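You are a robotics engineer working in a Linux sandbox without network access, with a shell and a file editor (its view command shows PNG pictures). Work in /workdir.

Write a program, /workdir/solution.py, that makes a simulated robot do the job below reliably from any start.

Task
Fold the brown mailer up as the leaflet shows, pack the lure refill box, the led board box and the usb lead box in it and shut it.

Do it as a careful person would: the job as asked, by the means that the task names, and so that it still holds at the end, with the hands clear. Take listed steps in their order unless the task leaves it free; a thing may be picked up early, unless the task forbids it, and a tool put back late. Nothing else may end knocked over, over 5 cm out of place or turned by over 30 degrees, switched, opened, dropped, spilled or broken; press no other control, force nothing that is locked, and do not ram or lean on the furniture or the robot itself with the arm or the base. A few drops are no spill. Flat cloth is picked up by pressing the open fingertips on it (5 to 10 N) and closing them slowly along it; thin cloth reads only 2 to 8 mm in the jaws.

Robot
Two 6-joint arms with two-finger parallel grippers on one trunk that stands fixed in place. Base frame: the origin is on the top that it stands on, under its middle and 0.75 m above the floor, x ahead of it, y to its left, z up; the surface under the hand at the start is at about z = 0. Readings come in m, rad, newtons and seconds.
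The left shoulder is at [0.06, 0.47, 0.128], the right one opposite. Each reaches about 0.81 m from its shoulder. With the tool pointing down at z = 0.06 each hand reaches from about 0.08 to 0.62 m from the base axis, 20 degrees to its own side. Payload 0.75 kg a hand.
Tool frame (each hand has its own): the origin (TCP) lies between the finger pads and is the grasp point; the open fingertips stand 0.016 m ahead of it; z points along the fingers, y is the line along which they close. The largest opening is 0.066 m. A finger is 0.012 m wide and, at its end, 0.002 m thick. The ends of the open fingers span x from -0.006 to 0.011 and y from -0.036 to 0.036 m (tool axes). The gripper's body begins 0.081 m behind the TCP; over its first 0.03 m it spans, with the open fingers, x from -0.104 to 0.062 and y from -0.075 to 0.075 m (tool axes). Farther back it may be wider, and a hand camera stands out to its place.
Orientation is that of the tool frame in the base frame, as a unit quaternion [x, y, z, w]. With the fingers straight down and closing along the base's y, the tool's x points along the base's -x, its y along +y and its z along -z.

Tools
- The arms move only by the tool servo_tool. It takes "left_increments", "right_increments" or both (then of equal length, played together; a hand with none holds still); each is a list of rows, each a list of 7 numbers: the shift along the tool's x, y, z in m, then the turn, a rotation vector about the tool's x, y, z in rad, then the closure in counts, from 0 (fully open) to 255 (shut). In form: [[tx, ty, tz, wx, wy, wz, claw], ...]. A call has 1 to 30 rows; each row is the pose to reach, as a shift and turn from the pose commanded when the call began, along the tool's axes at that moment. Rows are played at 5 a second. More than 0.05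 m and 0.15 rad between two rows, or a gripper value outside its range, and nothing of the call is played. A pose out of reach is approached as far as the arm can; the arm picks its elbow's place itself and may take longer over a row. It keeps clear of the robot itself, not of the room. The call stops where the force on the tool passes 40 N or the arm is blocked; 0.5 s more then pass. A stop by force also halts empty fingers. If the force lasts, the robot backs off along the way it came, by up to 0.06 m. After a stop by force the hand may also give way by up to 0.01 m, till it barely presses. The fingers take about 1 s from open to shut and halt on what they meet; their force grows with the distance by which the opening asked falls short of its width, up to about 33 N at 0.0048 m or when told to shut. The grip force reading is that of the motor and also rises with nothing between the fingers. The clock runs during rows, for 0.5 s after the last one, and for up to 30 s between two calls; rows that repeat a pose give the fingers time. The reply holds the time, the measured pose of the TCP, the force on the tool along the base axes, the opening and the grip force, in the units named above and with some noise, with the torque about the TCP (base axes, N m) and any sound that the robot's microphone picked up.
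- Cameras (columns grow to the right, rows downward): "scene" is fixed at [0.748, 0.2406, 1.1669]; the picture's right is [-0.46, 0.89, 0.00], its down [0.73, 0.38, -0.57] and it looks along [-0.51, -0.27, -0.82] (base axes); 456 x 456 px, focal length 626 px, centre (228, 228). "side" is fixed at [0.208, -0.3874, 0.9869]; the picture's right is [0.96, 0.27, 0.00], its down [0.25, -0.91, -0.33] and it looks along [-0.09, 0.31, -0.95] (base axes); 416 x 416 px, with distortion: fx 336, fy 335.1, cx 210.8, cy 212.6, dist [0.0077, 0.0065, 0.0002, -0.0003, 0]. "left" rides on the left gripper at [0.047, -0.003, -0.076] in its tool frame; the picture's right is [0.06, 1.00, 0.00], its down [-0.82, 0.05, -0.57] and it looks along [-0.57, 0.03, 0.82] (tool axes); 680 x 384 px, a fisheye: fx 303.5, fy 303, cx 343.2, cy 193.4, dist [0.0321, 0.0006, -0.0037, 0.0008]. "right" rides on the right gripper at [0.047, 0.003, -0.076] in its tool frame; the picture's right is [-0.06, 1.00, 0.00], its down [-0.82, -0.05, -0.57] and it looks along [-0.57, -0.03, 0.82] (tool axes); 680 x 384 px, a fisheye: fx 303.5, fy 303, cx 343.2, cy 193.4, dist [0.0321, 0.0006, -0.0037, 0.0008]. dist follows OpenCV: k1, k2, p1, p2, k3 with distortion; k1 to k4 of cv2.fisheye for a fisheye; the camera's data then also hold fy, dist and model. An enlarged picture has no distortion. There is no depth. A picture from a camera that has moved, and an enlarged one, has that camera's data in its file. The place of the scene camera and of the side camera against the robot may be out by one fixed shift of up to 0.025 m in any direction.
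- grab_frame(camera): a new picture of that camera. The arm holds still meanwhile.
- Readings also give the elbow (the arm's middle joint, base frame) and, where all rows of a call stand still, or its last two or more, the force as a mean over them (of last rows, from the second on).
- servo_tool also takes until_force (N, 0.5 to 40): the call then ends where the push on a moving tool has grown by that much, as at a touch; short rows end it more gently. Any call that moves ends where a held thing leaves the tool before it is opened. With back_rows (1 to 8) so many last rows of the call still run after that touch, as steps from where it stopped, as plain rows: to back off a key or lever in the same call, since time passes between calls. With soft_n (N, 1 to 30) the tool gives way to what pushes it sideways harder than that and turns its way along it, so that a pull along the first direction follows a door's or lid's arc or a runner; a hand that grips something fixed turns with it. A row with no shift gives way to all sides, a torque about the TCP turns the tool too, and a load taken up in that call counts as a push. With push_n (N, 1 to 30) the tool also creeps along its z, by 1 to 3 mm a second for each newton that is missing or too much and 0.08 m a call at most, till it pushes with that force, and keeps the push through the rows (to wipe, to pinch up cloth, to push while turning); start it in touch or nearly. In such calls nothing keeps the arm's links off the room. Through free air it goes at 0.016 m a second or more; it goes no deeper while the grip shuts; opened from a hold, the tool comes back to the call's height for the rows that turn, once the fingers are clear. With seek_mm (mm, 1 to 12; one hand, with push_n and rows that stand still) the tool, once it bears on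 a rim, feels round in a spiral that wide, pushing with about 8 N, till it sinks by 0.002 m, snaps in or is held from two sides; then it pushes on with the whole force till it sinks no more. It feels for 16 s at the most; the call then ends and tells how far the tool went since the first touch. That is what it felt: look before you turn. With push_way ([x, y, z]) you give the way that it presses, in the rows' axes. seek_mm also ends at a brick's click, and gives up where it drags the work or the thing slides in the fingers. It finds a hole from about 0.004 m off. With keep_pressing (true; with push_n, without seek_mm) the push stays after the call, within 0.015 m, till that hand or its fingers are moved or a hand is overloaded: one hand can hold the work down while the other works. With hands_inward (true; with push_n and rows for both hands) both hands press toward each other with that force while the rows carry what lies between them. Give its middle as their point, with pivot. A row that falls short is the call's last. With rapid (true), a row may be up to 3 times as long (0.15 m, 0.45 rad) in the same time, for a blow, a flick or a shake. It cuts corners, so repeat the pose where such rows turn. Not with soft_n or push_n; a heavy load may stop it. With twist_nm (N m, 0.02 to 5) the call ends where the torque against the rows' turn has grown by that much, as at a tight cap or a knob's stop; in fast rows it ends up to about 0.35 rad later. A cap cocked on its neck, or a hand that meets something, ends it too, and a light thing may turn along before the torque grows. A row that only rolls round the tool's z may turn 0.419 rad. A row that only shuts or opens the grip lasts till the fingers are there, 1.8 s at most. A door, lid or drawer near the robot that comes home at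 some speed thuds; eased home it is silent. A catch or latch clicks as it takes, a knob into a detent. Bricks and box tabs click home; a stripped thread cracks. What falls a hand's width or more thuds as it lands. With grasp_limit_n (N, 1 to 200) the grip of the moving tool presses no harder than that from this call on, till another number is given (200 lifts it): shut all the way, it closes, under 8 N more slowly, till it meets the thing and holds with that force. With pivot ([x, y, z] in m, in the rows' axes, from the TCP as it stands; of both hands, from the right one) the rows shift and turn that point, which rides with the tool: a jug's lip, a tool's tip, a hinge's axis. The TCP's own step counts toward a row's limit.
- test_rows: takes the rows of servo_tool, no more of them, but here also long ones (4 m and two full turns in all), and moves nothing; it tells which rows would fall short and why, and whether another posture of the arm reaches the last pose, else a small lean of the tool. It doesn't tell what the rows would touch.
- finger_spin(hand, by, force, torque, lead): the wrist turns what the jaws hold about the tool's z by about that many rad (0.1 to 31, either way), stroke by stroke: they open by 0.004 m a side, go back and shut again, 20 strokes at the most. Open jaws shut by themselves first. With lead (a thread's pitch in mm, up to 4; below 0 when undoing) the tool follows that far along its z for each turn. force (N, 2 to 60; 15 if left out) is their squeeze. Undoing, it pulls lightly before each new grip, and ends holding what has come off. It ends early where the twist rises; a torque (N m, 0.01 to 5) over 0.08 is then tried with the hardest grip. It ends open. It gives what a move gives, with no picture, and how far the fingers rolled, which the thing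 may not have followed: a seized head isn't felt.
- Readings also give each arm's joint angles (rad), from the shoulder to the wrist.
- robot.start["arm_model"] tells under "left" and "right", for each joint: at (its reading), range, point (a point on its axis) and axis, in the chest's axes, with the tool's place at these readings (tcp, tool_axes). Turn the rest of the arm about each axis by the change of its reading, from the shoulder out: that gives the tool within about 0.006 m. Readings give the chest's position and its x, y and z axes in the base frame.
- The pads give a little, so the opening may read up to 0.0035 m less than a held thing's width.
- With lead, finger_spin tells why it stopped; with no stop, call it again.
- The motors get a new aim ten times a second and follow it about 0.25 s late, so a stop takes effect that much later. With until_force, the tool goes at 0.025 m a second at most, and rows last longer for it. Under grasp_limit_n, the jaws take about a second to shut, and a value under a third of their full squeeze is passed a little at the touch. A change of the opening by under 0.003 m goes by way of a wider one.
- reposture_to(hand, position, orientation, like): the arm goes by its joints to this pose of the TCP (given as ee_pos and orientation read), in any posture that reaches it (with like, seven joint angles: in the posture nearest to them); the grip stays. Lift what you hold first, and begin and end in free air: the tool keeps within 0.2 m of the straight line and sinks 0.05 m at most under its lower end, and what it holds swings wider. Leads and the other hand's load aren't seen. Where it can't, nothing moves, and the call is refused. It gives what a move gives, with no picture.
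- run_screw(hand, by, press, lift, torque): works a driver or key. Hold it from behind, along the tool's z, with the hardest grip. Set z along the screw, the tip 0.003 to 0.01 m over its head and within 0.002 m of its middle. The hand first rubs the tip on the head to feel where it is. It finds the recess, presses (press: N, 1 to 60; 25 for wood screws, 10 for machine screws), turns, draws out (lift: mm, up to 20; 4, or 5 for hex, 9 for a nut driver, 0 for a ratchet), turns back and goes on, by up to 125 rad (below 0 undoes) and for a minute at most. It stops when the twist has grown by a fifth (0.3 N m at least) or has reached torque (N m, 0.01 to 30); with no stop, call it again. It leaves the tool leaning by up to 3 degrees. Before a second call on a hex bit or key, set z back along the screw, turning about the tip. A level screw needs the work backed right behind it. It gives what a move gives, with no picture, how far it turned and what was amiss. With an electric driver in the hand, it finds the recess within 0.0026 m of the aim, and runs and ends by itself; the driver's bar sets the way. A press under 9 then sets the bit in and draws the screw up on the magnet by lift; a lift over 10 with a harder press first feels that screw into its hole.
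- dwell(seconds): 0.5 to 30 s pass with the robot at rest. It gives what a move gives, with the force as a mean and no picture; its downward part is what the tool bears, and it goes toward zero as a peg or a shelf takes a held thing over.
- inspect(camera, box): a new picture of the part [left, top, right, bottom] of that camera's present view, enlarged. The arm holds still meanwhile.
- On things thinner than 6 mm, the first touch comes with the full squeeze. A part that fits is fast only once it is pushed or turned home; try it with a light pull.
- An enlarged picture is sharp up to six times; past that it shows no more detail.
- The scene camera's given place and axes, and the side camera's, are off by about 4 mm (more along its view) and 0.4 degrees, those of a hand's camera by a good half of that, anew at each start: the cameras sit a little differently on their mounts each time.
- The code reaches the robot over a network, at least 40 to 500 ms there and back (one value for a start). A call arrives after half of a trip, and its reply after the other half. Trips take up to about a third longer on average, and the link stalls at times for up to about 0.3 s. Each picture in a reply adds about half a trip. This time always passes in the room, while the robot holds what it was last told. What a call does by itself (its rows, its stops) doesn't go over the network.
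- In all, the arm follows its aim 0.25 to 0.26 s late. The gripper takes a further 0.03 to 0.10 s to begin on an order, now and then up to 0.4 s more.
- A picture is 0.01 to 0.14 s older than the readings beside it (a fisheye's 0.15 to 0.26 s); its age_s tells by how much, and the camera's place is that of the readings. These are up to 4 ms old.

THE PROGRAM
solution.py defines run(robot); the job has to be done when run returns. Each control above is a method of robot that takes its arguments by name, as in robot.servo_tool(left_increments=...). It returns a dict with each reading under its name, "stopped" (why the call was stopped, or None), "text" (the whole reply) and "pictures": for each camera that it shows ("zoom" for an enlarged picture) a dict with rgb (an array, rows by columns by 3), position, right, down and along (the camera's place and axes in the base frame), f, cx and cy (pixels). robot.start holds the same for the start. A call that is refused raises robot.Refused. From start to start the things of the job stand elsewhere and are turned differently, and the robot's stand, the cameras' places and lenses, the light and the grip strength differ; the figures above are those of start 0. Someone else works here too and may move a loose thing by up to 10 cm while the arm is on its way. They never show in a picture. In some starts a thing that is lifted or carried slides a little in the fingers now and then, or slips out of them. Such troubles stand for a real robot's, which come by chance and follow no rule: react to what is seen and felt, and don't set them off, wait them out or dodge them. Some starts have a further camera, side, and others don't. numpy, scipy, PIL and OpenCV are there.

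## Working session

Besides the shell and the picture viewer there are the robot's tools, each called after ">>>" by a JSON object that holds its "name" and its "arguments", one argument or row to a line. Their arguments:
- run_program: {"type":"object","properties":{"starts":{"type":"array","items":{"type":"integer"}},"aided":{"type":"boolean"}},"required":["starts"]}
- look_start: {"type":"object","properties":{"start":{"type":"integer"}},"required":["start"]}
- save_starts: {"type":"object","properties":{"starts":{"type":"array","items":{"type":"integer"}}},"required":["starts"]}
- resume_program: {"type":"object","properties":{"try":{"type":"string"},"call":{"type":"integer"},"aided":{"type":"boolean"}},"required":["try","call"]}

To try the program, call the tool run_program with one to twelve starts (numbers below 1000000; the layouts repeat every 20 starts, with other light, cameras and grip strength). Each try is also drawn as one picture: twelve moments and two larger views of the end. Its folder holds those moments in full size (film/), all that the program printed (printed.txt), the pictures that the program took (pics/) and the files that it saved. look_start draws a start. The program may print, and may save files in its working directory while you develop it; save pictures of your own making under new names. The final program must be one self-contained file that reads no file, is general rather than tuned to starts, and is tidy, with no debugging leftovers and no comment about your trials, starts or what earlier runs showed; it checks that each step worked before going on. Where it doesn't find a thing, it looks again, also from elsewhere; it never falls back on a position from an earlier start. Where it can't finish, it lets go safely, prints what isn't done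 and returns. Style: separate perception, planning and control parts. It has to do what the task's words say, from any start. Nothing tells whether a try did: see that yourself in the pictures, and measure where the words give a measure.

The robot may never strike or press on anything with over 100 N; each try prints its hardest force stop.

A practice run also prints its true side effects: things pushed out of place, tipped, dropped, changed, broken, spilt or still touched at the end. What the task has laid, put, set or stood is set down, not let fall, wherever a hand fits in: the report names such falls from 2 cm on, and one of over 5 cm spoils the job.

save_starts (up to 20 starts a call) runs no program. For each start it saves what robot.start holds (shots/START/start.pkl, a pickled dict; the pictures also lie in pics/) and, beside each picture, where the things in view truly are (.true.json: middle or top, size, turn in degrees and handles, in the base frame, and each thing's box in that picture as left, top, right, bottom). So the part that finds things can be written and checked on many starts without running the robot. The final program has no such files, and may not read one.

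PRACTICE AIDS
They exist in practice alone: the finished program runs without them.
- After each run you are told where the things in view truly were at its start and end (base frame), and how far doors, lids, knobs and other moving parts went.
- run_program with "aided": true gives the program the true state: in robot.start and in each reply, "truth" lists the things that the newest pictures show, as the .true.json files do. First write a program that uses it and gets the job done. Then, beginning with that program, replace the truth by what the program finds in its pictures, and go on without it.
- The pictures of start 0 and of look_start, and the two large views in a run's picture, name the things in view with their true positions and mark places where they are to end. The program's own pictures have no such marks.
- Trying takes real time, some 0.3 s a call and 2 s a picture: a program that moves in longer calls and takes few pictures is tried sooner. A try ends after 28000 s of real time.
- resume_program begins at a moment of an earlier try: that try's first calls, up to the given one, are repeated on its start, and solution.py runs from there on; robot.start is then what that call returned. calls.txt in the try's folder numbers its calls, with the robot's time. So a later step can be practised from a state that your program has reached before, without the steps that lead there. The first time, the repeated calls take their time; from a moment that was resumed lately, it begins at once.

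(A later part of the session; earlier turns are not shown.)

>>> {"name": "run_program", "arguments": {
  "starts": [9]
}}

```text
start 9: the program ran to its end; ended at 2 s after 6 calls; force stops 0; side effects: none; picture: runs/002_start9/film.png
truly, at the start (base frame, m): brown mailer middle [0.167, 0.085, 0.002], turned -85.0 degrees; lure refill box middle [0.265, -0.399, 0.02], turned 10.0 degrees; brown mailer inside top [0.171, 0.085, 0.003], turned -85.0 degrees; led board box middle [0.244, -0.313, 0.02], turned 14.0 degrees; usb lead box middle [0.223, -0.228, 0.021], turned 17.0 degrees; spares board middle [0.244, -0.313, 0.006], turned 14.0 degrees; brown mailer left lid wing middle [0.333, 0.204, 0.002], turned to 0.0 degrees (shut 90.0, open 0.0); brown mailer left back ear middle [0.244, 0.207, 0.002], turned to 0.0 degrees (shut 90.0, open 0.0); brown mailer left inner wall middle [0.151, 0.278, 0.002], turned to 0.0 degrees (shut 90.0, open 0.0); brown mailer left wall top middle [0.154, 0.244, 0.002], turned to 0.0 degrees (shut 90.0, open 0.0); brown mailer left outer wall middle [0.157, 0.209, 0.002], turned to -0.0 degrees (shut 90.0, open 0.0); brown mailer tuck flap middle [0.424, 0.106, 0.002], turned to -0.0 degrees (shut 90.0, open 0.0); brown mailer lid middle [0.341, 0.099, 0.002], turned to -0.0 degrees (shut 90.0, open 0.0); mailer leaflet middle [0.585, 0.086, 0.133], turned -96.0 degrees; brown mailer right inner wall middle [0.183, -0.109, 0.002], turned to 0.0 degrees (shut 90.0, open 0.0)
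truly, at the end (base frame, m): brown mailer middle [0.167, 0.085, 0.002], turned -85.0 degrees; lure refill box middle [0.265, -0.399, 0.02], turned 10.0 degrees; brown mailer inside top [0.171, 0.085, 0.003], turned -85.0 degrees; led board box middle [0.244, -0.313, 0.02], turned 14.0 degrees; usb lead box middle [0.223, -0.228, 0.021], turned 17.0 degrees; spares board middle [0.244, -0.313, 0.006], turned 14.0 degrees; brown mailer left lid wing middle [0.333, 0.204, 0.002], turned to 0.0 degrees (shut 90.0, open 0.0); brown mailer left back ear middle [0.244, 0.207, 0.002], turned to 0.0 degrees (shut 90.0, open 0.0); brown mailer left inner wall middle [0.151, 0.278, 0.002], turned to 0.0 degrees (shut 90.0, open 0.0); brown mailer left wall top middle [0.154, 0.244, 0.002], turned to 0.0 degrees (shut 90.0, open 0.0); brown mailer left outer wall middle [0.157, 0.209, 0.002], turned to -0.0 degrees (shut 90.0, open 0.0); brown mailer tuck flap middle [0.424, 0.106, 0.002], turned to -0.0 degrees (shut 90.0, open 0.0); brown mailer lid middle [0.341, 0.099, 0.002], turned to -0.0 degrees (shut 90.0, open 0.0); mailer leaflet middle [0.585, 0.086, 0.133], turned -96.0 degrees; brown mailer right inner wall middle [0.183, -0.109, 0.002], turned to 0.0 degrees (shut 90.0, open 0.0)
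truly, parts that move: brown mailer left lid wing turns from 90 (shut) to 0 (open) degrees: 0 at the start, 0 to 0 on the way, 0 at the end; brown mailer left back ear turns from 90 (shut) to 0 (open) degrees: 0 at the start, 0 to 0 on the way, 0 at the end; brown mailer left inner wall turns from 90 (shut) to 0 (open) degrees: 0 at the start, 0 to 0 on the way, 0 at the end; brown mailer left wall top turns from 90 (shut) to 0 (open) degrees: 0 at the start, 0 to 0 on the way, 0 at the end; brown mailer left outer wall turns from 90 (shut) to 0 (open) degrees: -0 at the start, -0 to -0 on the way, -0 at the end; brown mailer tuck flap turns from 90 (shut) to 0 (open) degrees: -0 at the start, -0 to -0 on the way, -0 at the end; brown mailer lid turns from 90 (shut) to 0 (open) degrees: -0 at the start, -0 to -0 on the way, -0 at the end; brown mailer right inner wall turns from 90 (shut) to 0 (open) degrees: 0 at the start, 0 to 0 on the way, 0 at the end
leaf (456, 456, 3) {'position': array([-0.1509,  0.4667,  0.8854]), 'right': array([-0.7792, -0.6267,  0.    ]), 'down': array([-0.4919,  0.6116, -0.6196]), 'along': array([ 0.3883, -0.4828, -0.7849]), 'f': 1024.9, 'cx': 519.8, 'cy': 314.6, 'age_s': 0.039} ['stopped', 'text', '2.28 times; it has an f, cx and cy of its own', 'pictures']
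2.28 times; it has an f, cx and cy of its own
leaf (456, 456, 3) {'position': array([-0.1509,  0.4667,  0.8854]), 'right': array([-0.7792, -0.6267,  0.    ]), 'down': array([-0.4919,  0.6116, -0.6196]), 'along': array([ 0.3883, -0.4828, -0.7849]), 'f': 2277.6, 'cx': 1155.2, 'cy': 547.2, 'age_s': 0.019} ['stopped', 'text', '5.07 times; it has an f, cx and cy of its own', 'pictures']
5.07 times; it has an f, cx and cy of its own
leaf (456, 456, 3) {'position': array([-0.1509,  0.4667,  0.8854]), 'right': array([-0.7792, -0.6267,  0.    ]), 'down': array([-0.4919,  0.6116, -0.6196]), 'along': array([ 0.3883, -0.4828, -0.7849]), 'f': 2277.6, 'cx': 851.2, 'cy': 699.2, 'age_s': 0.033} ['stopped', 'text', '5.07 times; it has an f, cx and cy of its own', 'pictures']
5.07 times; it has an f, cx and cy of its own
leaf (456, 456, 3) {'position': array([-0.1509,  0.4667,  0.8854]), 'right': array([-0.7792, -0.6267,  0.    ]), 'down': array([-0.4919,  0.6116, -0.6196]), 'along': array([ 0.3883, -0.4828, -0.7849]), 'f': 2277.6, 'cx': 1155.2, 'cy': 192.5, 'age_s': 0.023} ['stopped', 'text', '5.07 times; it has an f, cx and cy of its own', 'pictures']
5.07 times; it has an f, cx and cy of its own
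leaf (456, 456, 3) {'position': array([-0.1509,  0.4667,  0.8854]), 'right': array([-0.7792, -0.6267,  0.    ]), 'down': array([-0.4919,  0.6116, -0.6196]), 'along': array([ 0.3883, -0.4828, -0.7849]), 'f': 2049.9, 'cx': 720.5, 'cy': 355.7, 'age_s': 0.017} ['stopped', 'text', '4.56 times; it has an f, cx and cy of its own', 'pictures']
4.56 times; it has an f, cx and cy of its own
blank (456, 456, 3) {'position': array([-0.1509,  0.4667,  0.8854]), 'right': array([-0.7792, -0.6267,  0.    ]), 'down': array([-0.4919,  0.6116, -0.6196]), 'along': array([ 0.3883, -0.4828, -0.7849]), 'f': 976.1, 'cx': 299.7, 'cy': 28.2, 'age_s': 0.027} ['stopped', 'text', '2.17 times; it has an f, cx and cy of its own', 'pictures']
2.17 times; it has an f, cx and cy of its own
```

```bash
cd /workdir; ls runs/002_start9 runs/002_start9/pics; cat runs/002_start9/calls.txt; python3 - <<'E'
import cv2,glob,numpy as np
f=sorted(glob.glob('runs/002_start9/pics/*zoom*.png'))
ims=[cv2.resize(cv2.imread(x),(640,640),interpolation=cv2.INTER_CUBIC) for x in f]
cv2.imwrite('my/leaf.png',np.vstack([np.hstack(ims[:3]),np.hstack(ims[3:6])]))
E
```

```text
runs/002_start9:
calls.txt
film
film.png
pics
printed.txt
solution.py

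runs/002_start9/pics:
000_left.json
000_left.png
000_right.json
000_right.png
000_scene.json
000_scene.png
000_side.json
000_side.png
001_zoom.json
001_zoom.png
002_zoom.json
002_zoom.png
003_zoom.json
003_zoom.png
004_zoom.json
004_zoom.png
005_zoom.json
005_zoom.png
006_zoom.json
006_zoom.png
1 0.1 s inspect
2 0.4 s inspect
3 0.7 s inspect
4 1.0 s inspect
5 1.3 s inspect
6 1.6 s inspect
```

View /workdir/my/leaf.png

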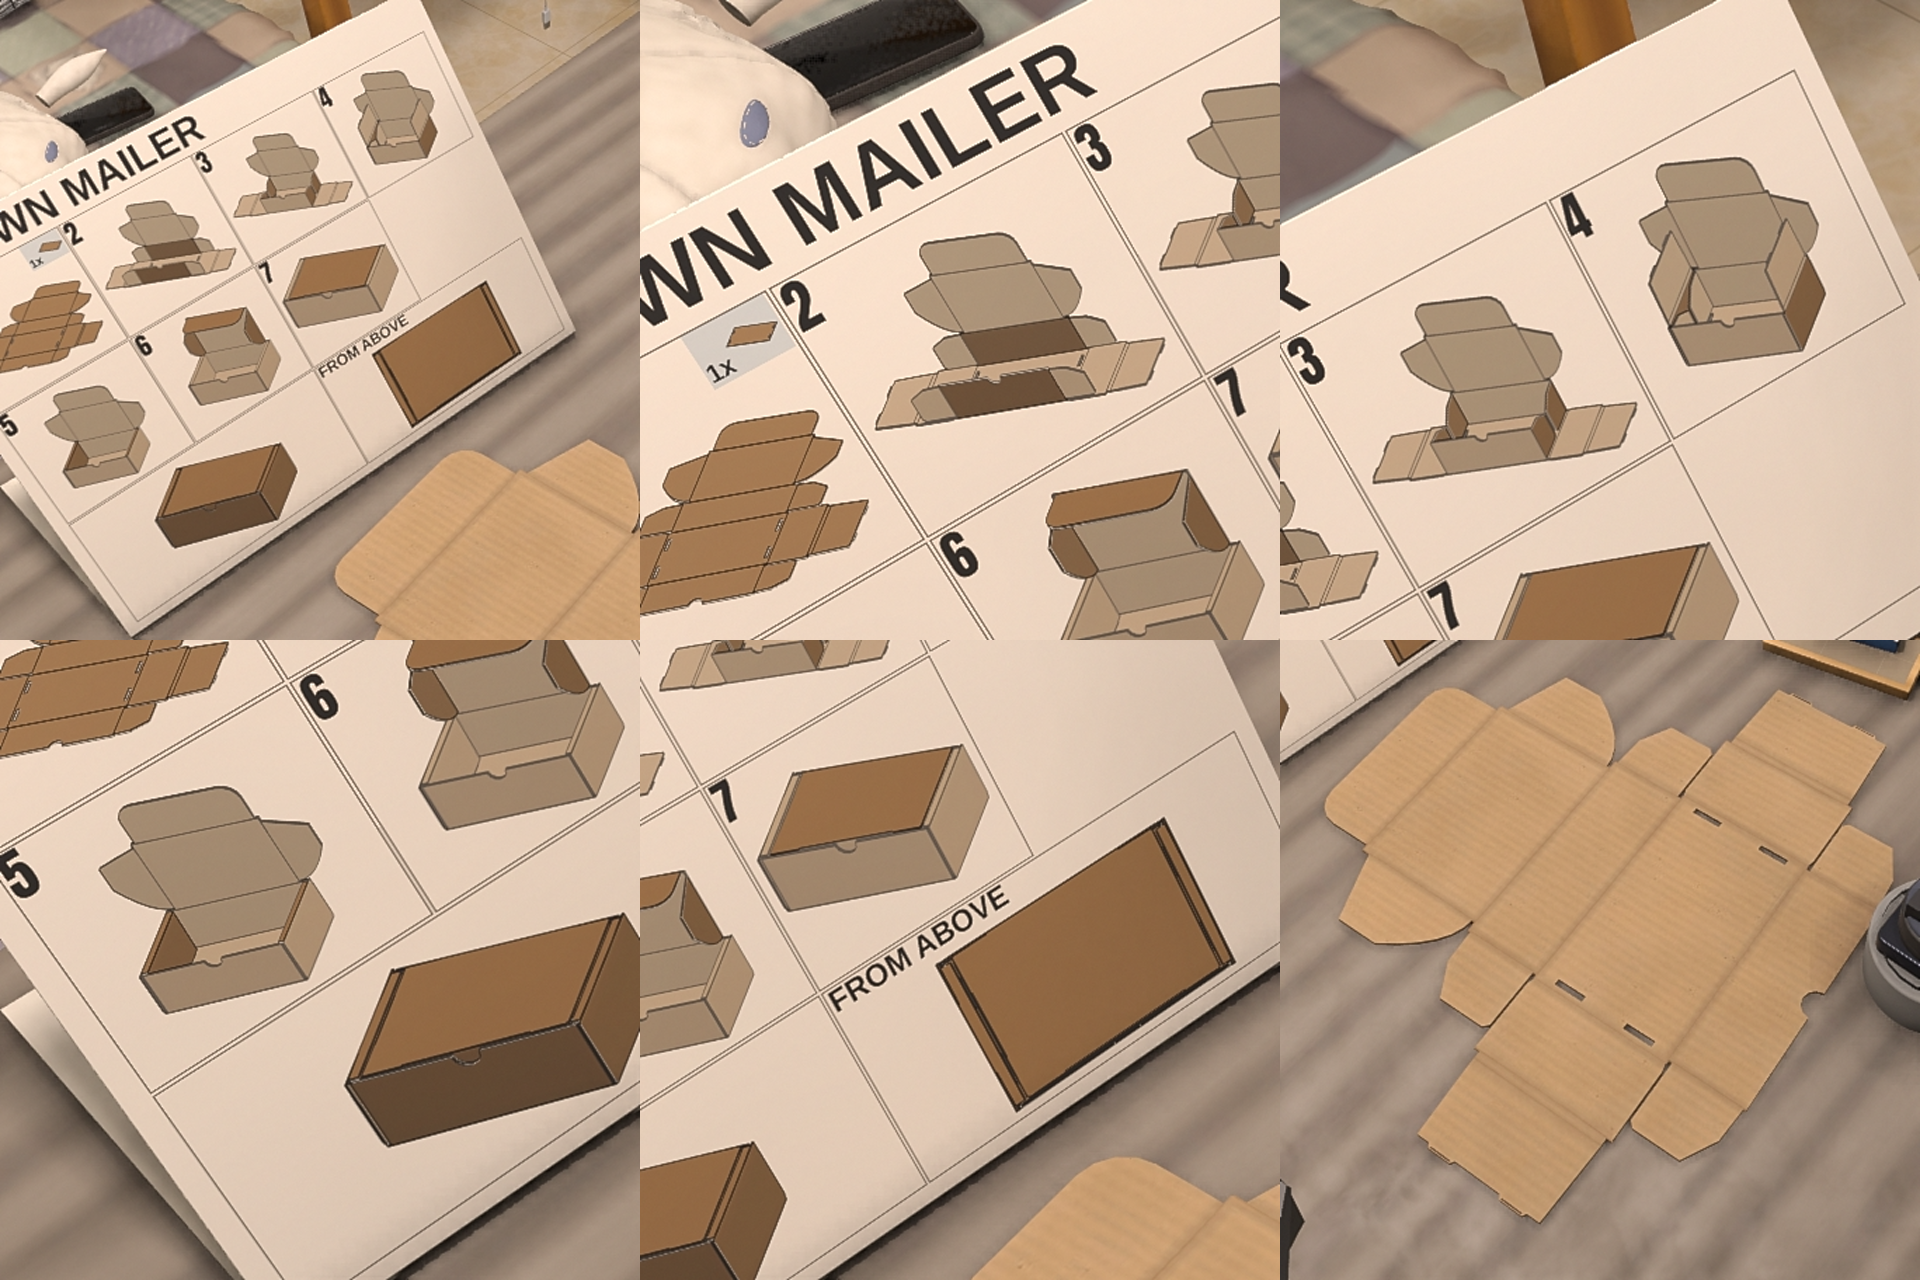

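```bash
cd /workdir; python3 - <<'E'
import json,pickle,glob
import numpy as np, cv2
from collections import defaultdict
acc=defaultdict(list)
for i in range(20):
    th={}
    for f in glob.glob(f'shots/{i}/pics/*.true.json'):
        for t in json.load(open(f))['things']: th[t['name']]=t
    m=th['brown mailer'];c=np.array(m['centre']);c[2]=0;a=np.radians(m['yaw'])
    R=np.array([[np.cos(a),-np.sin(a),0],[np.sin(a),np.cos(a),0],[0,0,1]])
    for n,t in th.items():
        if not n.startswith('brown mailer '): continue
        for k in ('centre','pivot','top'):
            if k in t: acc[n,k].append((np.array(t[k])-c)@R)
        if 'handles' in t: acc[n,'h'].append((np.array(t['handles'][0])-c)@R)
        if 'axis' in t: acc[n,'ax'].append(np.array(t['axis'])@R/1000)
    lf=th.get('mailer leaflet')
    print(i,'pole in mailer frame',np.round((-c)@R*1000)[:2],'L',np.round((np.array([.06,.47,0])-c)@R*1000)[:2],'R',np.round((np.array([.06,-.47,0])-c)@R*1000)[:2],'boxes',np.round((np.array(th['led board box']['centre'])-c)@R*1000)[:2], 'leaflet',None if lf is None else np.round((np.array(lf['centre'])-c)@R*1000)[:2])
for k in sorted(acc): print(k,len(acc[k]),np.round(np.mean(acc[k],0)*1000,1))
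E
```

```text
0 pole in mailer frame [ 31. 205.] L [337. 567.] R [-175. -222.] boxes [275. 160.] leaflet None
1 pole in mailer frame [-14. 153.] L [279. 525.] R [-205. -281.] boxes [346. -38.] leaflet None
2 pole in mailer frame [ 155. -172.] L [-244. -428.] R [476. 176.] boxes [175. 319.] leaflet None
3 pole in mailer frame [ 122. -155.] L [-306.   47.] R [ 588. -243.] boxes [482.  14.] leaflet [266. 365.]
4 pole in mailer frame [240. 193.] L [653. -38.] R [-218.  314.] boxes [ 380. -185.] leaflet None
5 pole in mailer frame [118. 158.] L [582. 254.] R [-307.  -52.] boxes [ 311. -189.] leaflet None
6 pole in mailer frame [ 83. 196.] L [490. 438.] R [-250. -141.] boxes [321. 145.] leaflet None
7 pole in mailer frame [ 10. 242.] L [228. 663.] R [ -94. -220.] boxes [267. 282.] leaflet None
8 pole in mailer frame [  52. -200.] L [-412. -296.] R [477.  10.] boxes [284. 114.] leaflet None
9 pole in mailer frame [  70. -174.] L [-393.  -73.] R [ 544. -155.] boxes [403.  42.] leaflet [ 35. 416.]
10 pole in mailer frame [189.  82.] L [662. 112.] R [-261.  -67.] boxes [399. -31.] leaflet None
11 pole in mailer frame [ -25. -259.] L [-417.    8.] R [ 421. -419.] boxes [ 381. -147.] leaflet None
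12 pole in mailer frame [ 166. -106.] L [-277. -274.] R [553. 167.] boxes [331.  90.] leaflet None
13 pole in mailer frame [ -1. 241.] L [202. 669.] R [ -89. -225.] boxes [249. 299.] leaflet None
14 pole in mailer frame [ 191. -182.] L [-280. -238.] R [632. -10.] boxes [328. 217.] leaflet None
15 pole in mailer frame [-38. 225.] L [102. 678.] R [ -61. -248.] boxes [378. 233.] leaflet None
16 pole in mailer frame [  15. -200.] L [-410.   10.] R [ 479. -296.] boxes [455.  21.] leaflet None
17 pole in mailer frame [ 130. -182.] L [-325.  -49.] R [ 604. -196.] boxes [400.  37.] leaflet [207. 393.]
18 pole in mailer frame [ 115. -141.] L [-350. -229.] R [544.  61.] boxes [306. 178.] leaflet None
19 pole in mailer frame [ 175. -141.] L [-279. -278.] R [579. 105.] boxes [330. 101.] leaflet [-103.  371.]
('brown mailer back wall', 'ax') 15 [ 1. -0.  0.]
('brown mailer back wall', 'centre') 15 [ 0.  88.1  2. ]
('brown mailer back wall', 'pivot') 15 [ 0.1 56.6  2. ]
('brown mailer front wall', 'ax') 9 [-1.  0.  0.]
('brown mailer front wall', 'centre') 9 [ -0.  -87.6   2. ]
('brown mailer front wall', 'pivot') 9 [ -0.1 -56.4   2. ]
('brown mailer inside', 'top') 20 [-0.   4.1  3. ]
('brown mailer left back ear', 'ax') 8 [0. 1. 0.]
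('brown mailer left back ear', 'centre') 8 [-115.   87.    2.]
('brown mailer left back ear', 'h') 8 [-134.4   83.     2. ]
('brown mailer left back ear', 'pivot') 8 [-89.6  88.9   2. ]
('brown mailer left front ear', 'ax') 8 [0. 1. 0.]
('brown mailer left front ear', 'centre') 8 [-115.5  -86.3    2. ]
('brown mailer left front ear', 'h') 8 [-134.5  -82.5    2. ]
('brown mailer left front ear', 'pivot') 8 [-90.4 -88.7   2. ]
('brown mailer left inner wall', 'ax') 7 [0. 1. 0.]
('brown mailer left inner wall', 'centre') 7 [-194.2    0.3    2. ]
('brown mailer left inner wall', 'h') 7 [-217.5    0.3    2. ]
('brown mailer left inner wall', 'pivot') 7 [-163.2    0.3    2. ]
('brown mailer left lid wing', 'ax') 8 [0. 1. 0.]
('brown mailer left lid wing', 'centre') 8 [-104.8  174.9    2. ]
('brown mailer left lid wing', 'h') 8 [-127.8  186.4    2. ]
('brown mailer left lid wing', 'pivot') 8 [-81.8 173.    2. ]
('brown mailer left outer wall', 'ax') 11 [0. 1. 0.]
('brown mailer left outer wall', 'centre') 11 [-125.1    0.2    2. ]
('brown mailer left outer wall', 'pivot') 11 [-93.4   0.1   2. ]
('brown mailer left wall top', 'ax') 7 [0. 1. 0.]
('brown mailer left wall top', 'centre') 7 [-159.8    0.2    2. ]
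('brown mailer left wall top', 'pivot') 7 [-156.7    0.2    2. ]
('brown mailer lid', 'ax') 15 [ 1. -0.  0.]
('brown mailer lid', 'centre') 15 [  0.2 174.3   2. ]
('brown mailer lid', 'pivot') 15 [  0.2 119.5   2. ]
('brown mailer right back ear', 'ax') 16 [-0. -1.  0.]
('brown mailer right back ear', 'centre') 16 [114.9  86.7   2. ]
('brown mailer right back ear', 'h') 16 [134.3  82.8   2. ]
('brown mailer right back ear', 'pivot') 16 [90.  88.8  2. ]
('brown mailer right front ear', 'ax') 11 [-0. -1.  0.]
('brown mailer right front ear', 'centre') 11 [114.9 -86.8   2. ]
('brown mailer right front ear', 'h') 11 [134.3 -83.1   2. ]
('brown mailer right front ear', 'pivot') 11 [ 89.8 -89.    2. ]
('brown mailer right inner wall', 'ax') 15 [-0. -1.  0.]
('brown mailer right inner wall', 'centre') 15 [ 1.942e+02 -1.000e-01  2.000e+00]
('brown mailer right inner wall', 'h') 15 [ 2.175e+02 -2.000e-01  2.000e+00]
('brown mailer right inner wall', 'pivot') 15 [ 1.632e+02 -1.000e-01  2.000e+00]
('brown mailer right lid wing', 'ax') 14 [-0. -1.  0.]
('brown mailer right lid wing', 'centre') 14 [105.2 174.8   2. ]
('brown mailer right lid wing', 'h') 14 [128.1 186.3   2. ]
('brown mailer right lid wing', 'pivot') 14 [ 81.9 172.9   2. ]
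('brown mailer right outer wall', 'ax') 16 [-0. -1.  0.]
('brown mailer right outer wall', 'centre') 16 [ 1.25e+02 -1.00e-01  2.00e+00]
('brown mailer right outer wall', 'pivot') 16 [93.3 -0.   2. ]
('brown mailer right wall top', 'ax') 17 [-0. -1.  0.]
('brown mailer right wall top', 'centre') 17 [ 1.598e+02 -1.000e-01  2.000e+00]
('brown mailer right wall top', 'pivot') 17 [ 1.563e+02 -1.000e-01  2.000e+00]
('brown mailer tuck flap', 'ax') 13 [ 1. -0.  0.]
('brown mailer tuck flap', 'centre') 13 [ -0.  257.3   2. ]
('brown mailer tuck flap', 'h') 13 [ -0.  277.3   2. ]
('brown mailer tuck flap', 'pivot') 13 [1.000e-01 2.291e+02 2.000e+00]
```

View /workdir/runs/002_start9/film.png

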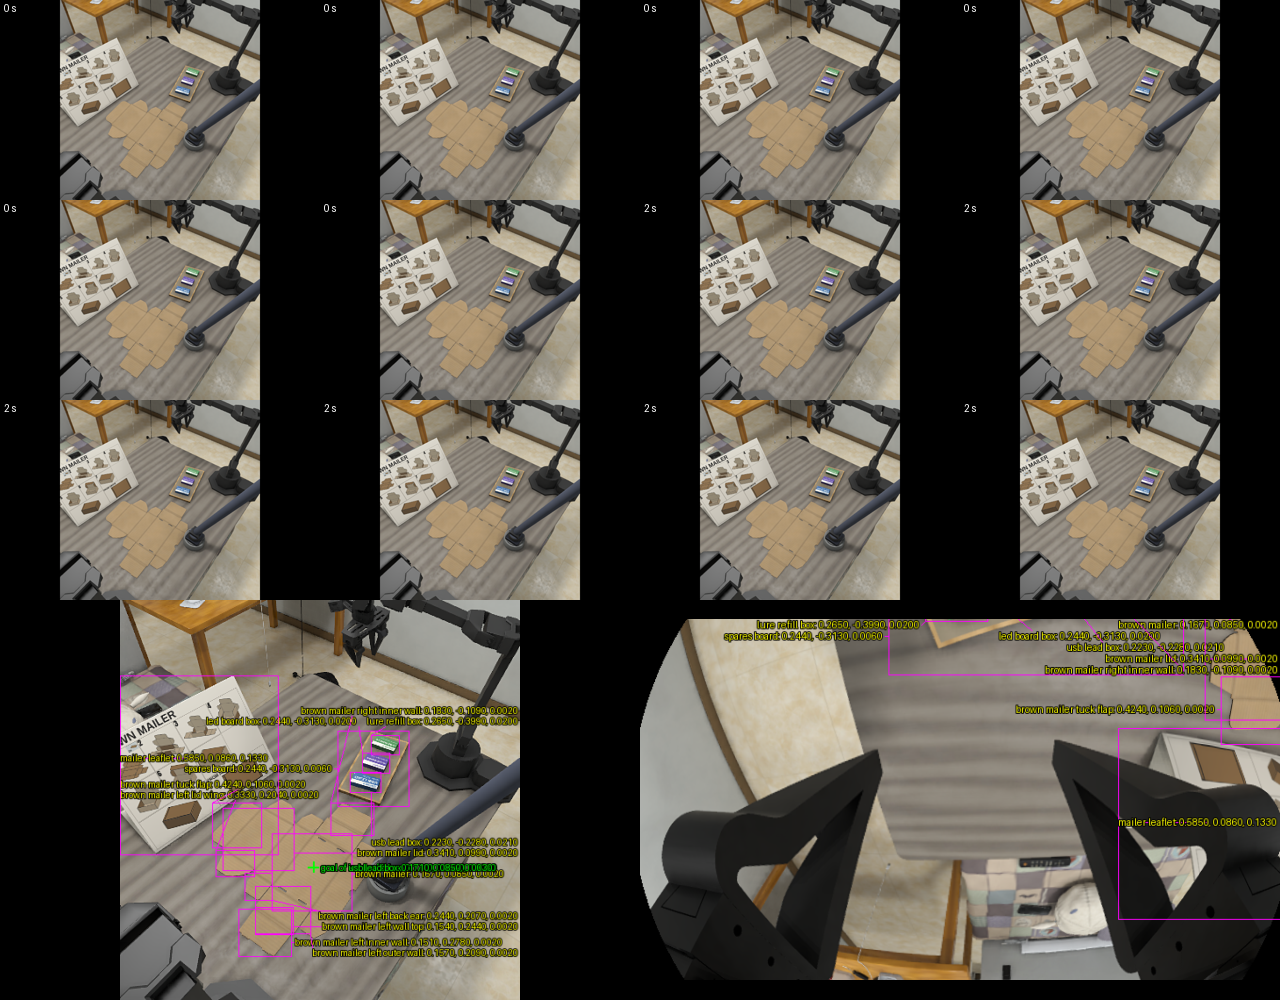

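```bash
cd /workdir; python3 -c "
import pkgutil;print([m.name for m in pkgutil.iter_modules() if 'site-packages' in str(m.module_finder)])
import cv2,scipy,numpy;print(cv2.__version__,scipy.__version__,numpy.__version__)"; which gcc g++ cc; 
cat > solution.py <<'E'
import numpy as np, cv2, os, sys, time
from scipy.spatial.transform import Rotation as Ro
def run(robot):
    print(os.getcwd(), os.listdir('.'), sys.path[:3], [a for a in dir(robot) if not a.startswith('_')])
    s=robot.start
    print(s.get('truth'))
    R=Ro.from_quat(s['right_orientation']).as_matrix(); p=np.array(s['right_ee_pos'])
    for tgt in ([0.15,-0.1,0.1],[0.1,0,0.1],[0.0,0,0.05],[-0.1,-0.1,0.05],[0,-0.1,0.05],[0,0.1,0.05]):
        d=R.T@(np.array(tgt)-p)
        t0=time.time()
        r=robot.test_rows(right_increments=[list(d)+[0,0,0,0]])
        print(tgt,r,time.time()-t0)
    d=R.T@(np.array([0.25,-0.2,0.15])-p)
    t0=time.time()
    r=robot.servo_tool(right_increments=[list(d*k/10)+[0,0,0,0] for k in range(1,11)])
    print(time.time()-t0,{k:v for k,v in r.items() if k not in('pictures','truth')}, list(r['pictures']), len(r.get('truth',[])))
    t0=time.time()
    r=robot.dwell(seconds=5)
    print(time.time()-t0,r['text'],list(r['pictures']), len(r.get('truth',[])))
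    t0=time.time()
    r=robot.grab_frame(camera='right')
    print(time.time()-t0,r['text'],list(r),list(r['pictures']), len(r.get('truth',[])))
E
```

```text
['OpenGL', 'PIL', 'absl', 'etils', 'fsspec', 'glfw', 'importlib_resources', 'mujoco', 'numpy', 'scipy', 'typing_extensions', 'zipp']
4.12.0 1.16.1 2.3.5which: no gcc in (/usr/local/sbin:/usr/local/bin:/usr/sbin:/usr/bin:/sbin:/bin)
which: no g++ in (/usr/local/sbin:/usr/local/bin:/usr/sbin:/usr/bin:/sbin:/bin)
which: no cc in (/usr/local/sbin:/usr/local/bin:/usr/sbin:/usr/bin:/sbin:/bin)
```

>>> {"name": "run_program", "arguments": {
  "starts": [9],
  "aided": true
}}

```text
start 9: the program ran to its end; ended at 10 s after 9 calls; force stops 0; side effects: none; picture: runs/003_start9/film.png
truly, at the start (base frame, m): brown mailer middle [0.167, 0.085, 0.002], turned -85.0 degrees; lure refill box middle [0.265, -0.399, 0.02], turned 10.0 degrees; brown mailer inside top [0.171, 0.085, 0.003], turned -85.0 degrees; led board box middle [0.244, -0.313, 0.02], turned 14.0 degrees; usb lead box middle [0.223, -0.228, 0.021], turned 17.0 degrees; spares board middle [0.244, -0.313, 0.006], turned 14.0 degrees; brown mailer left lid wing middle [0.333, 0.204, 0.002], turned to 0.0 degrees (shut 90.0, open 0.0); brown mailer left back ear middle [0.244, 0.207, 0.002], turned to 0.0 degrees (shut 90.0, open 0.0); brown mailer left inner wall middle [0.151, 0.278, 0.002], turned to 0.0 degrees (shut 90.0, open 0.0); brown mailer left wall top middle [0.154, 0.244, 0.002], turned to 0.0 degrees (shut 90.0, open 0.0); brown mailer left outer wall middle [0.157, 0.209, 0.002], turned to -0.0 degrees (shut 90.0, open 0.0); brown mailer tuck flap middle [0.424, 0.106, 0.002], turned to -0.0 degrees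 (shut 90.0, open 0.0); brown mailer lid middle [0.341, 0.099, 0.002], turned to -0.0 degrees (shut 90.0, open 0.0); mailer leaflet middle [0.585, 0.086, 0.133], turned -96.0 degrees; brown mailer right inner wall middle [0.183, -0.109, 0.002], turned to 0.0 degrees (shut 90.0, open 0.0)
truly, at the end (base frame, m): brown mailer middle [0.167, 0.085, 0.002], turned -85.0 degrees; lure refill box middle [0.265, -0.399, 0.02], turned 10.0 degrees; brown mailer inside top [0.171, 0.085, 0.003], turned -85.0 degrees; led board box middle [0.244, -0.313, 0.02], turned 14.0 degrees; usb lead box middle [0.223, -0.228, 0.021], turned 17.0 degrees; spares board middle [0.244, -0.313, 0.006], turned 14.0 degrees; brown mailer right inner wall middle [0.183, -0.109, 0.002], turned to 0.0 degrees (shut 90.0, open 0.0); brown mailer right wall top middle [0.181, -0.075, 0.002], turned to 0.0 degrees (shut 90.0, open 0.0); brown mailer right back ear middle [0.263, -0.023, 0.002], turned to 0.0 degrees (shut 90.0, open 0.0); brown mailer right outer wall middle [0.178, -0.04, 0.002], turned to -0.0 degrees (shut 90.0, open 0.0); brown mailer right lid wing middle [0.35, -0.006, 0.002], turned to 0.0 degrees (shut 90.0, open 0.0); brown mailer right front ear middle [0.091, -0.037, 0.002], turned to -0.0 degrees (shut 90.0, open 0.0); brown mailer back wall middle [0.255, 0.092, 0.002], turned to -0.0 degrees (shut 90.0, open 0.0); brown mailer left lid wing middle [0.333, 0.204, 0.002], turned to 0.0 degrees (shut 90.0, open 0.0); brown mailer lid middle [0.341, 0.099, 0.002], turned to -0.0 degrees (shut 90.0, open 0.0); brown mailer front wall middle [0.08, 0.078, 0.002], turned to 0.0 degrees (shut 90.0, open 0.0)
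truly, parts that move: brown mailer left lid wing turns from 90 (shut) to 0 (open) degrees: 0 at the start, 0 to 0 on the way, 0 at the end; brown mailer left back ear turns from 90 (shut) to 0 (open) degrees: 0 at the start, 0 to 0 on the way, 0 at the end; brown mailer left inner wall turns from 90 (shut) to 0 (open) degrees: 0 at the start, 0 to 0 on the way, 0 at the end; brown mailer left wall top turns from 90 (shut) to 0 (open) degrees: 0 at the start, 0 to 0 on the way, 0 at the end; brown mailer left outer wall turns from 90 (shut) to 0 (open) degrees: -0 at the start, -0 to -0 on the way, -0 at the end; brown mailer tuck flap turns from 90 (shut) to 0 (open) degrees: -0 at the start, -0 to -0 on the way, -0 at the end; brown mailer lid turns from 90 (shut) to 0 (open) degrees: -0 at the start, -0 to -0 on the way, -0 at the end; brown mailer right inner wall turns from 90 (shut) to 0 (open) degrees: 0 at the start, 0 to 0 on the way, 0 at the end
left_orientation: [0.0, 1.0, 0.001, -0.004]\nleft_force: [-0.4, -0.5, 0.0]\nleft_torque: [0.04, -0.07, -0.03]\nleft_opening: 0.0659\nleft_gripper_force: 0.1\nleft_joint angles: [-0.002, -0.068, 0.0, 1.73, -0.002, 1.491, -0.003]\nleft_elbow: [0.0996, 0.4691, 0.432]\nright_ee_pos: [0.2493, -0.2018, 0.1531]\nright_orientation: [0.0, 1.0, 0.002, 0.004]\nright_force: [0.5, 0.3, 2.4]\nright_torque: [-0.02, 0.03, 0.01]\nright_opening: 0.0661\nright_gripper_force: 0.1\nright_joint angles: [0.958, -0.073, 0.0, 1.909, -0.003, 1.299, 0.958]\nright_elbow: [0.0838, -0.439, 0.4324]\nright joints allow a turn about the tool's z of: [2.094, -4.014]\nchest position: [-0.0001, -0.0, 0.1281]\nchest axes: [[1.0, 0.0, 0.0], [0.0, 1.0, 0.0], [0.0, 0.0, 1.0]]", 'time': 3.9, 'left_ee_pos': [0.3957, 0.4712, 0.2044], 'left_orientation': [0.0,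 1.0, 0.001, -0.004], 'left_force': [-0.4, -0.5, 0.0], 'left_torque': [0.04, -0.07, -0.03], 'left_opening': 0.0659, 'left_gripper_force': 0.1, 'left_joint angles': [-0.002, -0.068, 0.0, 1.73, -0.002, 1.491, -0.003], 'left_elbow': [0.0996, 0.4691, 0.432], 'right_ee_pos': [0.2493, -0.2018, 0.1531], 'right_orientation': [0.0, 1.0, 0.002, 0.004], 'right_force': [0.5, 0.3, 2.4], 'right_torque': [-0.02, 0.03, 0.01], 'right_opening': 0.0661, 'right_gripper_force': 0.1, 'right_joint angles': [0.958, -0.073, 0.0, 1.909, -0.003, 1.299, 0.958], 'right_elbow': [0.0838, -0.439, 0.4324], "right joints allow a turn about the tool's z of": [2.094, -4.014], 'chest position': [-0.0001, -0.0, 0.1281], 'chest axes': [[1.0, 0.0, 0.0], [0.0, 1.0, 0.0], [0.0, 0.0, 1.0]]} [] 16
2.2172751426696777 time: 9.6
left_ee_pos: [0.3956, 0.4712, 0.2044]
left_orientation: [0.0, 1.0, 0.001, -0.005]
left_force: [-0.8, -0.1, 0.0]
left_mean force: [-0.13, -0.06, -0.12]
left_torque: [0.02, -0.06, -0.01]
left_opening: 0.0659
left_gripper_force: 0.0
left_joint angles: [-0.003, -0.068, 0.0, 1.73, -0.002, 1.491, -0.003]
left_elbow: [0.0996, 0.4691, 0.432]
right_ee_pos: [0.2484, -0.2015, 0.1514]
right_orientation: [-0.001, 1.0, 0.0, 0.003]
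right_force: [-0.1, -0.4, 1.3]
right_mean force: [-0.08, -0.08, 1.5]
right_torque: [-0.06, 0.03, -0.04]
right_opening: 0.0661
right_gripper_force: 0.1
right_joint angles: [0.962, -0.072, 0.0, 1.913, -0.003, 1.297, 0.96]
right_elbow: [0.0821, -0.4363, 0.4293]
chest position: [-0.0001, -0.0, 0.1281]
chest axes: [[1.0, 0.0, 0.0], [0.0, 1.0, 0.0], [0.0, 0.0, 1.0]] [] 16
1.8040447235107422 taken ['stopped', 'text', 'taken', 'truth', 'pictures'] ['right'] 16
```

```bash
cd /workdir; cut -c1-900 runs/003_start9/printed.txt | head -12; python3 -c "import mujoco;print(mujoco.__version__)"
```

```text
[{'name': 'brown mailer', 'centre': [0.167, 0.085, 0.002], 'size': [0.186, 0.113, 0.003], 'yaw': -85.0, 'tilt': 0, 'foot_top_z': [0.0, 0.003]}, {'name': 'lure refill box', 'centre': [0.265, -0.399, 0.02], 'size': [0.075, 0.046, 0.016], 'yaw': 10.0, 'tilt': 0, 'foot_top_z': [0.012, 0.028]}, {'name': 'brown mailer inside', 'top': [0.171, 0.085, 0.003], 'size': [0.142, 0.086], 'yaw': -85.0}, {'name': 'led board box', 'centre': [0.244, -0.313, 0.02], 'size': [0.07, 0.05, 0.016], 'yaw': 14.0, 'tilt': 0, 'foot_top_z': [0.012, 0.028]}, {'name': 'usb lead box', 'centre': [0.223, -0.228, 0.021], 'size': [0.08, 0.042, 0.017], 'yaw': 17.0, 'tilt': 0, 'foot_top_z': [0.012, 0.029]}, {'name': 'spares board', 'centre': [0.244, -0.313, 0.006], 'size': [0.13, 0.28, 0.012], 'yaw': 14.0, 'tilt': 0, 'foot_top_z': [0.0, 0.012]}, {'name': 'brown mailer left lid wing', 'centre': [0.333, 0.204, 0.002], 'handles
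[0.15, -0.1, 0.1] {'stopped': None, 'text': 'every row is in reach', 'every row is in reach': '', 'truth': [{'name': 'brown mailer', 'centre': [0.167, 0.085, 0.002], 'size': [0.186, 0.113, 0.003], 'yaw': -85.0, 'tilt': 0, 'foot_top_z': [0.0, 0.003]}, {'name': 'lure refill box', 'centre': [0.265, -0.399, 0.02], 'size': [0.075, 0.046, 0.016], 'yaw': 10.0, 'tilt': 0, 'foot_top_z': [0.012, 0.028]}, {'name': 'brown mailer inside', 'top': [0.171, 0.085, 0.003], 'size': [0.142, 0.086], 'yaw': -85.0}, {'name': 'led board box', 'centre': [0.244, -0.313, 0.02], 'size': [0.07, 0.05, 0.016], 'yaw': 14.0, 'tilt': 0, 'foot_top_z': [0.012, 0.028]}, {'name': 'usb lead box', 'centre': [0.223, -0.228, 0.021], 'size': [0.08, 0.042, 0.017], 'yaw': 17.0, 'tilt': 0, 'foot_top_z': [0.012, 0.029]}, {'name': 'spares board', 'centre': [0.244, -0.313, 0.006], 'size': [0.13, 0.28, 0.012], 'yaw': 14.0, 'tilt': 0, 'f
[0.1, 0, 0.1] {'stopped': None, 'text': 'every row is in reach', 'every row is in reach': '', 'truth': [{'name': 'brown mailer', 'centre': [0.167, 0.085, 0.002], 'size': [0.186, 0.113, 0.003], 'yaw': -85.0, 'tilt': 0, 'foot_top_z': [0.0, 0.003]}, {'name': 'lure refill box', 'centre': [0.265, -0.399, 0.02], 'size': [0.075, 0.046, 0.016], 'yaw': 10.0, 'tilt': 0, 'foot_top_z': [0.012, 0.028]}, {'name': 'brown mailer inside', 'top': [0.171, 0.085, 0.003], 'size': [0.142, 0.086], 'yaw': -85.0}, {'name': 'led board box', 'centre': [0.244, -0.313, 0.02], 'size': [0.07, 0.05, 0.016], 'yaw': 14.0, 'tilt': 0, 'foot_top_z': [0.012, 0.028]}, {'name': 'usb lead box', 'centre': [0.223, -0.228, 0.021], 'size': [0.08, 0.042, 0.017], 'yaw': 17.0, 'tilt': 0, 'foot_top_z': [0.012, 0.029]}, {'name': 'spares board', 'centre': [0.244, -0.313, 0.006], 'size': [0.13, 0.28, 0.012], 'yaw': 14.0, 'tilt': 0, 'foot_
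[0.0, 0, 0.05] {'stopped': None, 'text': "right hand would fall short: row 1 (row 1: the arm would meet the robot's body; short by 0.074 m and 0.0 rad; no clear posture reaches the last pose from here)", 'right hand would fall short': "row 1 (row 1: the arm would meet the robot's body; short by 0.074 m and 0.0 rad; no clear posture reaches the last pose from here)", 'truth': [{'name': 'brown mailer', 'centre': [0.167, 0.085, 0.002], 'size': [0.186, 0.113, 0.003], 'yaw': -85.0, 'tilt': 0, 'foot_top_z': [0.0, 0.003]}, {'name': 'lure refill box', 'centre': [0.265, -0.399, 0.02], 'size': [0.075, 0.046, 0.016], 'yaw': 10.0, 'tilt': 0, 'foot_top_z': [0.012, 0.028]}, {'name': 'brown mailer inside', 'top': [0.171, 0.085, 0.003], 'size': [0.142, 0.086], 'yaw': -85.0}, {'name': 'led board box', 'centre': [0.244, -0.313, 0.02], 'size': [0.07, 0.05, 0.016], 'yaw': 14.0, 'tilt': 0, 'foot_top_z': [0.0
[-0.1, -0.1, 0.05] {'stopped': None, 'text': 'every row is in reach', 'every row is in reach': '', 'truth': [{'name': 'brown mailer', 'centre': [0.167, 0.085, 0.002], 'size': [0.186, 0.113, 0.003], 'yaw': -85.0, 'tilt': 0, 'foot_top_z': [0.0, 0.003]}, {'name': 'lure refill box', 'centre': [0.265, -0.399, 0.02], 'size': [0.075, 0.046, 0.016], 'yaw': 10.0, 'tilt': 0, 'foot_top_z': [0.012, 0.028]}, {'name': 'brown mailer inside', 'top': [0.171, 0.085, 0.003], 'size': [0.142, 0.086], 'yaw': -85.0}, {'name': 'led board box', 'centre': [0.244, -0.313, 0.02], 'size': [0.07, 0.05, 0.016], 'yaw': 14.0, 'tilt': 0, 'foot_top_z': [0.012, 0.028]}, {'name': 'usb lead box', 'centre': [0.223, -0.228, 0.021], 'size': [0.08, 0.042, 0.017], 'yaw': 17.0, 'tilt': 0, 'foot_top_z': [0.012, 0.029]}, {'name': 'spares board', 'centre': [0.244, -0.313, 0.006], 'size': [0.13, 0.28, 0.012], 'yaw': 14.0, 'tilt': 0, '
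[0, -0.1, 0.05] {'stopped': None, 'text': 'every row is in reach', 'every row is in reach': '', 'truth': [{'name': 'brown mailer', 'centre': [0.167, 0.085, 0.002], 'size': [0.186, 0.113, 0.003], 'yaw': -85.0, 'tilt': 0, 'foot_top_z': [0.0, 0.003]}, {'name': 'lure refill box', 'centre': [0.265, -0.399, 0.02], 'size': [0.075, 0.046, 0.016], 'yaw': 10.0, 'tilt': 0, 'foot_top_z': [0.012, 0.028]}, {'name': 'brown mailer inside', 'top': [0.171, 0.085, 0.003], 'size': [0.142, 0.086], 'yaw': -85.0}, {'name': 'led board box', 'centre': [0.244, -0.313, 0.02], 'size': [0.07, 0.05, 0.016], 'yaw': 14.0, 'tilt': 0, 'foot_top_z': [0.012, 0.028]}, {'name': 'usb lead box', 'centre': [0.223, -0.228, 0.021], 'size': [0.08, 0.042, 0.017], 'yaw': 17.0, 'tilt': 0, 'foot_top_z': [0.012, 0.029]}, {'name': 'spares board', 'centre': [0.244, -0.313, 0.006], 'size': [0.13, 0.28, 0.012], 'yaw': 14.0, 'tilt': 0, 'foo
[0, 0.1, 0.05] {'stopped': None, 'text': "right hand would fall short: row 1 (row 1: the arm would meet the robot's body; short by 0.082 m and 0.0 rad; no clear posture reaches the last pose from here)", 'right hand would fall short': "row 1 (row 1: the arm would meet the robot's body; short by 0.082 m and 0.0 rad; no clear posture reaches the last pose from here)", 'truth': [{'name': 'brown mailer', 'centre': [0.167, 0.085, 0.002], 'size': [0.186, 0.113, 0.003], 'yaw': -85.0, 'tilt': 0, 'foot_top_z': [0.0, 0.003]}, {'name': 'lure refill box', 'centre': [0.265, -0.399, 0.02], 'size': [0.075, 0.046, 0.016], 'yaw': 10.0, 'tilt': 0, 'foot_top_z': [0.012, 0.028]}, {'name': 'brown mailer inside', 'top': [0.171, 0.085, 0.003], 'size': [0.142, 0.086], 'yaw': -85.0}, {'name': 'led board box', 'centre': [0.244, -0.313, 0.02], 'size': [0.07, 0.05, 0.016], 'yaw': 14.0, 'tilt': 0, 'foot_top_z': [0.0
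1.2002387046813965 {'stopped': None, 'text': "time: 3.9\nleft_ee_pos: [0.3957, 0.4712, 0.2044]\nleft_orientation: [0.0, 1.0, 0.001, -0.004]\nleft_force: [-0.4, -0.5, 0.0]\nleft_torque: [0.04, -0.07, -0.03]\nleft_opening: 0.0659\nleft_gripper_force: 0.1\nleft_joint angles: [-0.002, -0.068, 0.0, 1.73, -0.002, 1.491, -0.003]\nleft_elbow: [0.0996, 0.4691, 0.432]\nright_ee_pos: [0.2493, -0.2018, 0.1531]\nright_orientation: [0.0, 1.0, 0.002, 0.004]\nright_force: [0.5, 0.3, 2.4]\nright_torque: [-0.02, 0.03, 0.01]\nright_opening: 0.0661\nright_gripper_force: 0.1\nright_joint angles: [0.958, -0.073, 0.0, 1.909, -0.003, 1.299, 0.958]\nright_elbow: [0.0838, -0.439, 0.4324]\nright joints allow a turn about the tool's z of: [2.094, -4.014]\nchest position: [-0.0001, -0.0, 0.1281]\nchest axes: [[1.0, 0.0, 0.0], [0.0, 1.0, 0.0], [0.0, 0.0, 1.0]]", 'time': 3.9, 'left_ee_pos': [0.3957, 0.4712, 0.2044], '
2.2172751426696777 time: 9.6
left_ee_pos: [0.3956, 0.4712, 0.2044]
left_orientation: [0.0, 1.0, 0.001, -0.005]
3.10.0
```

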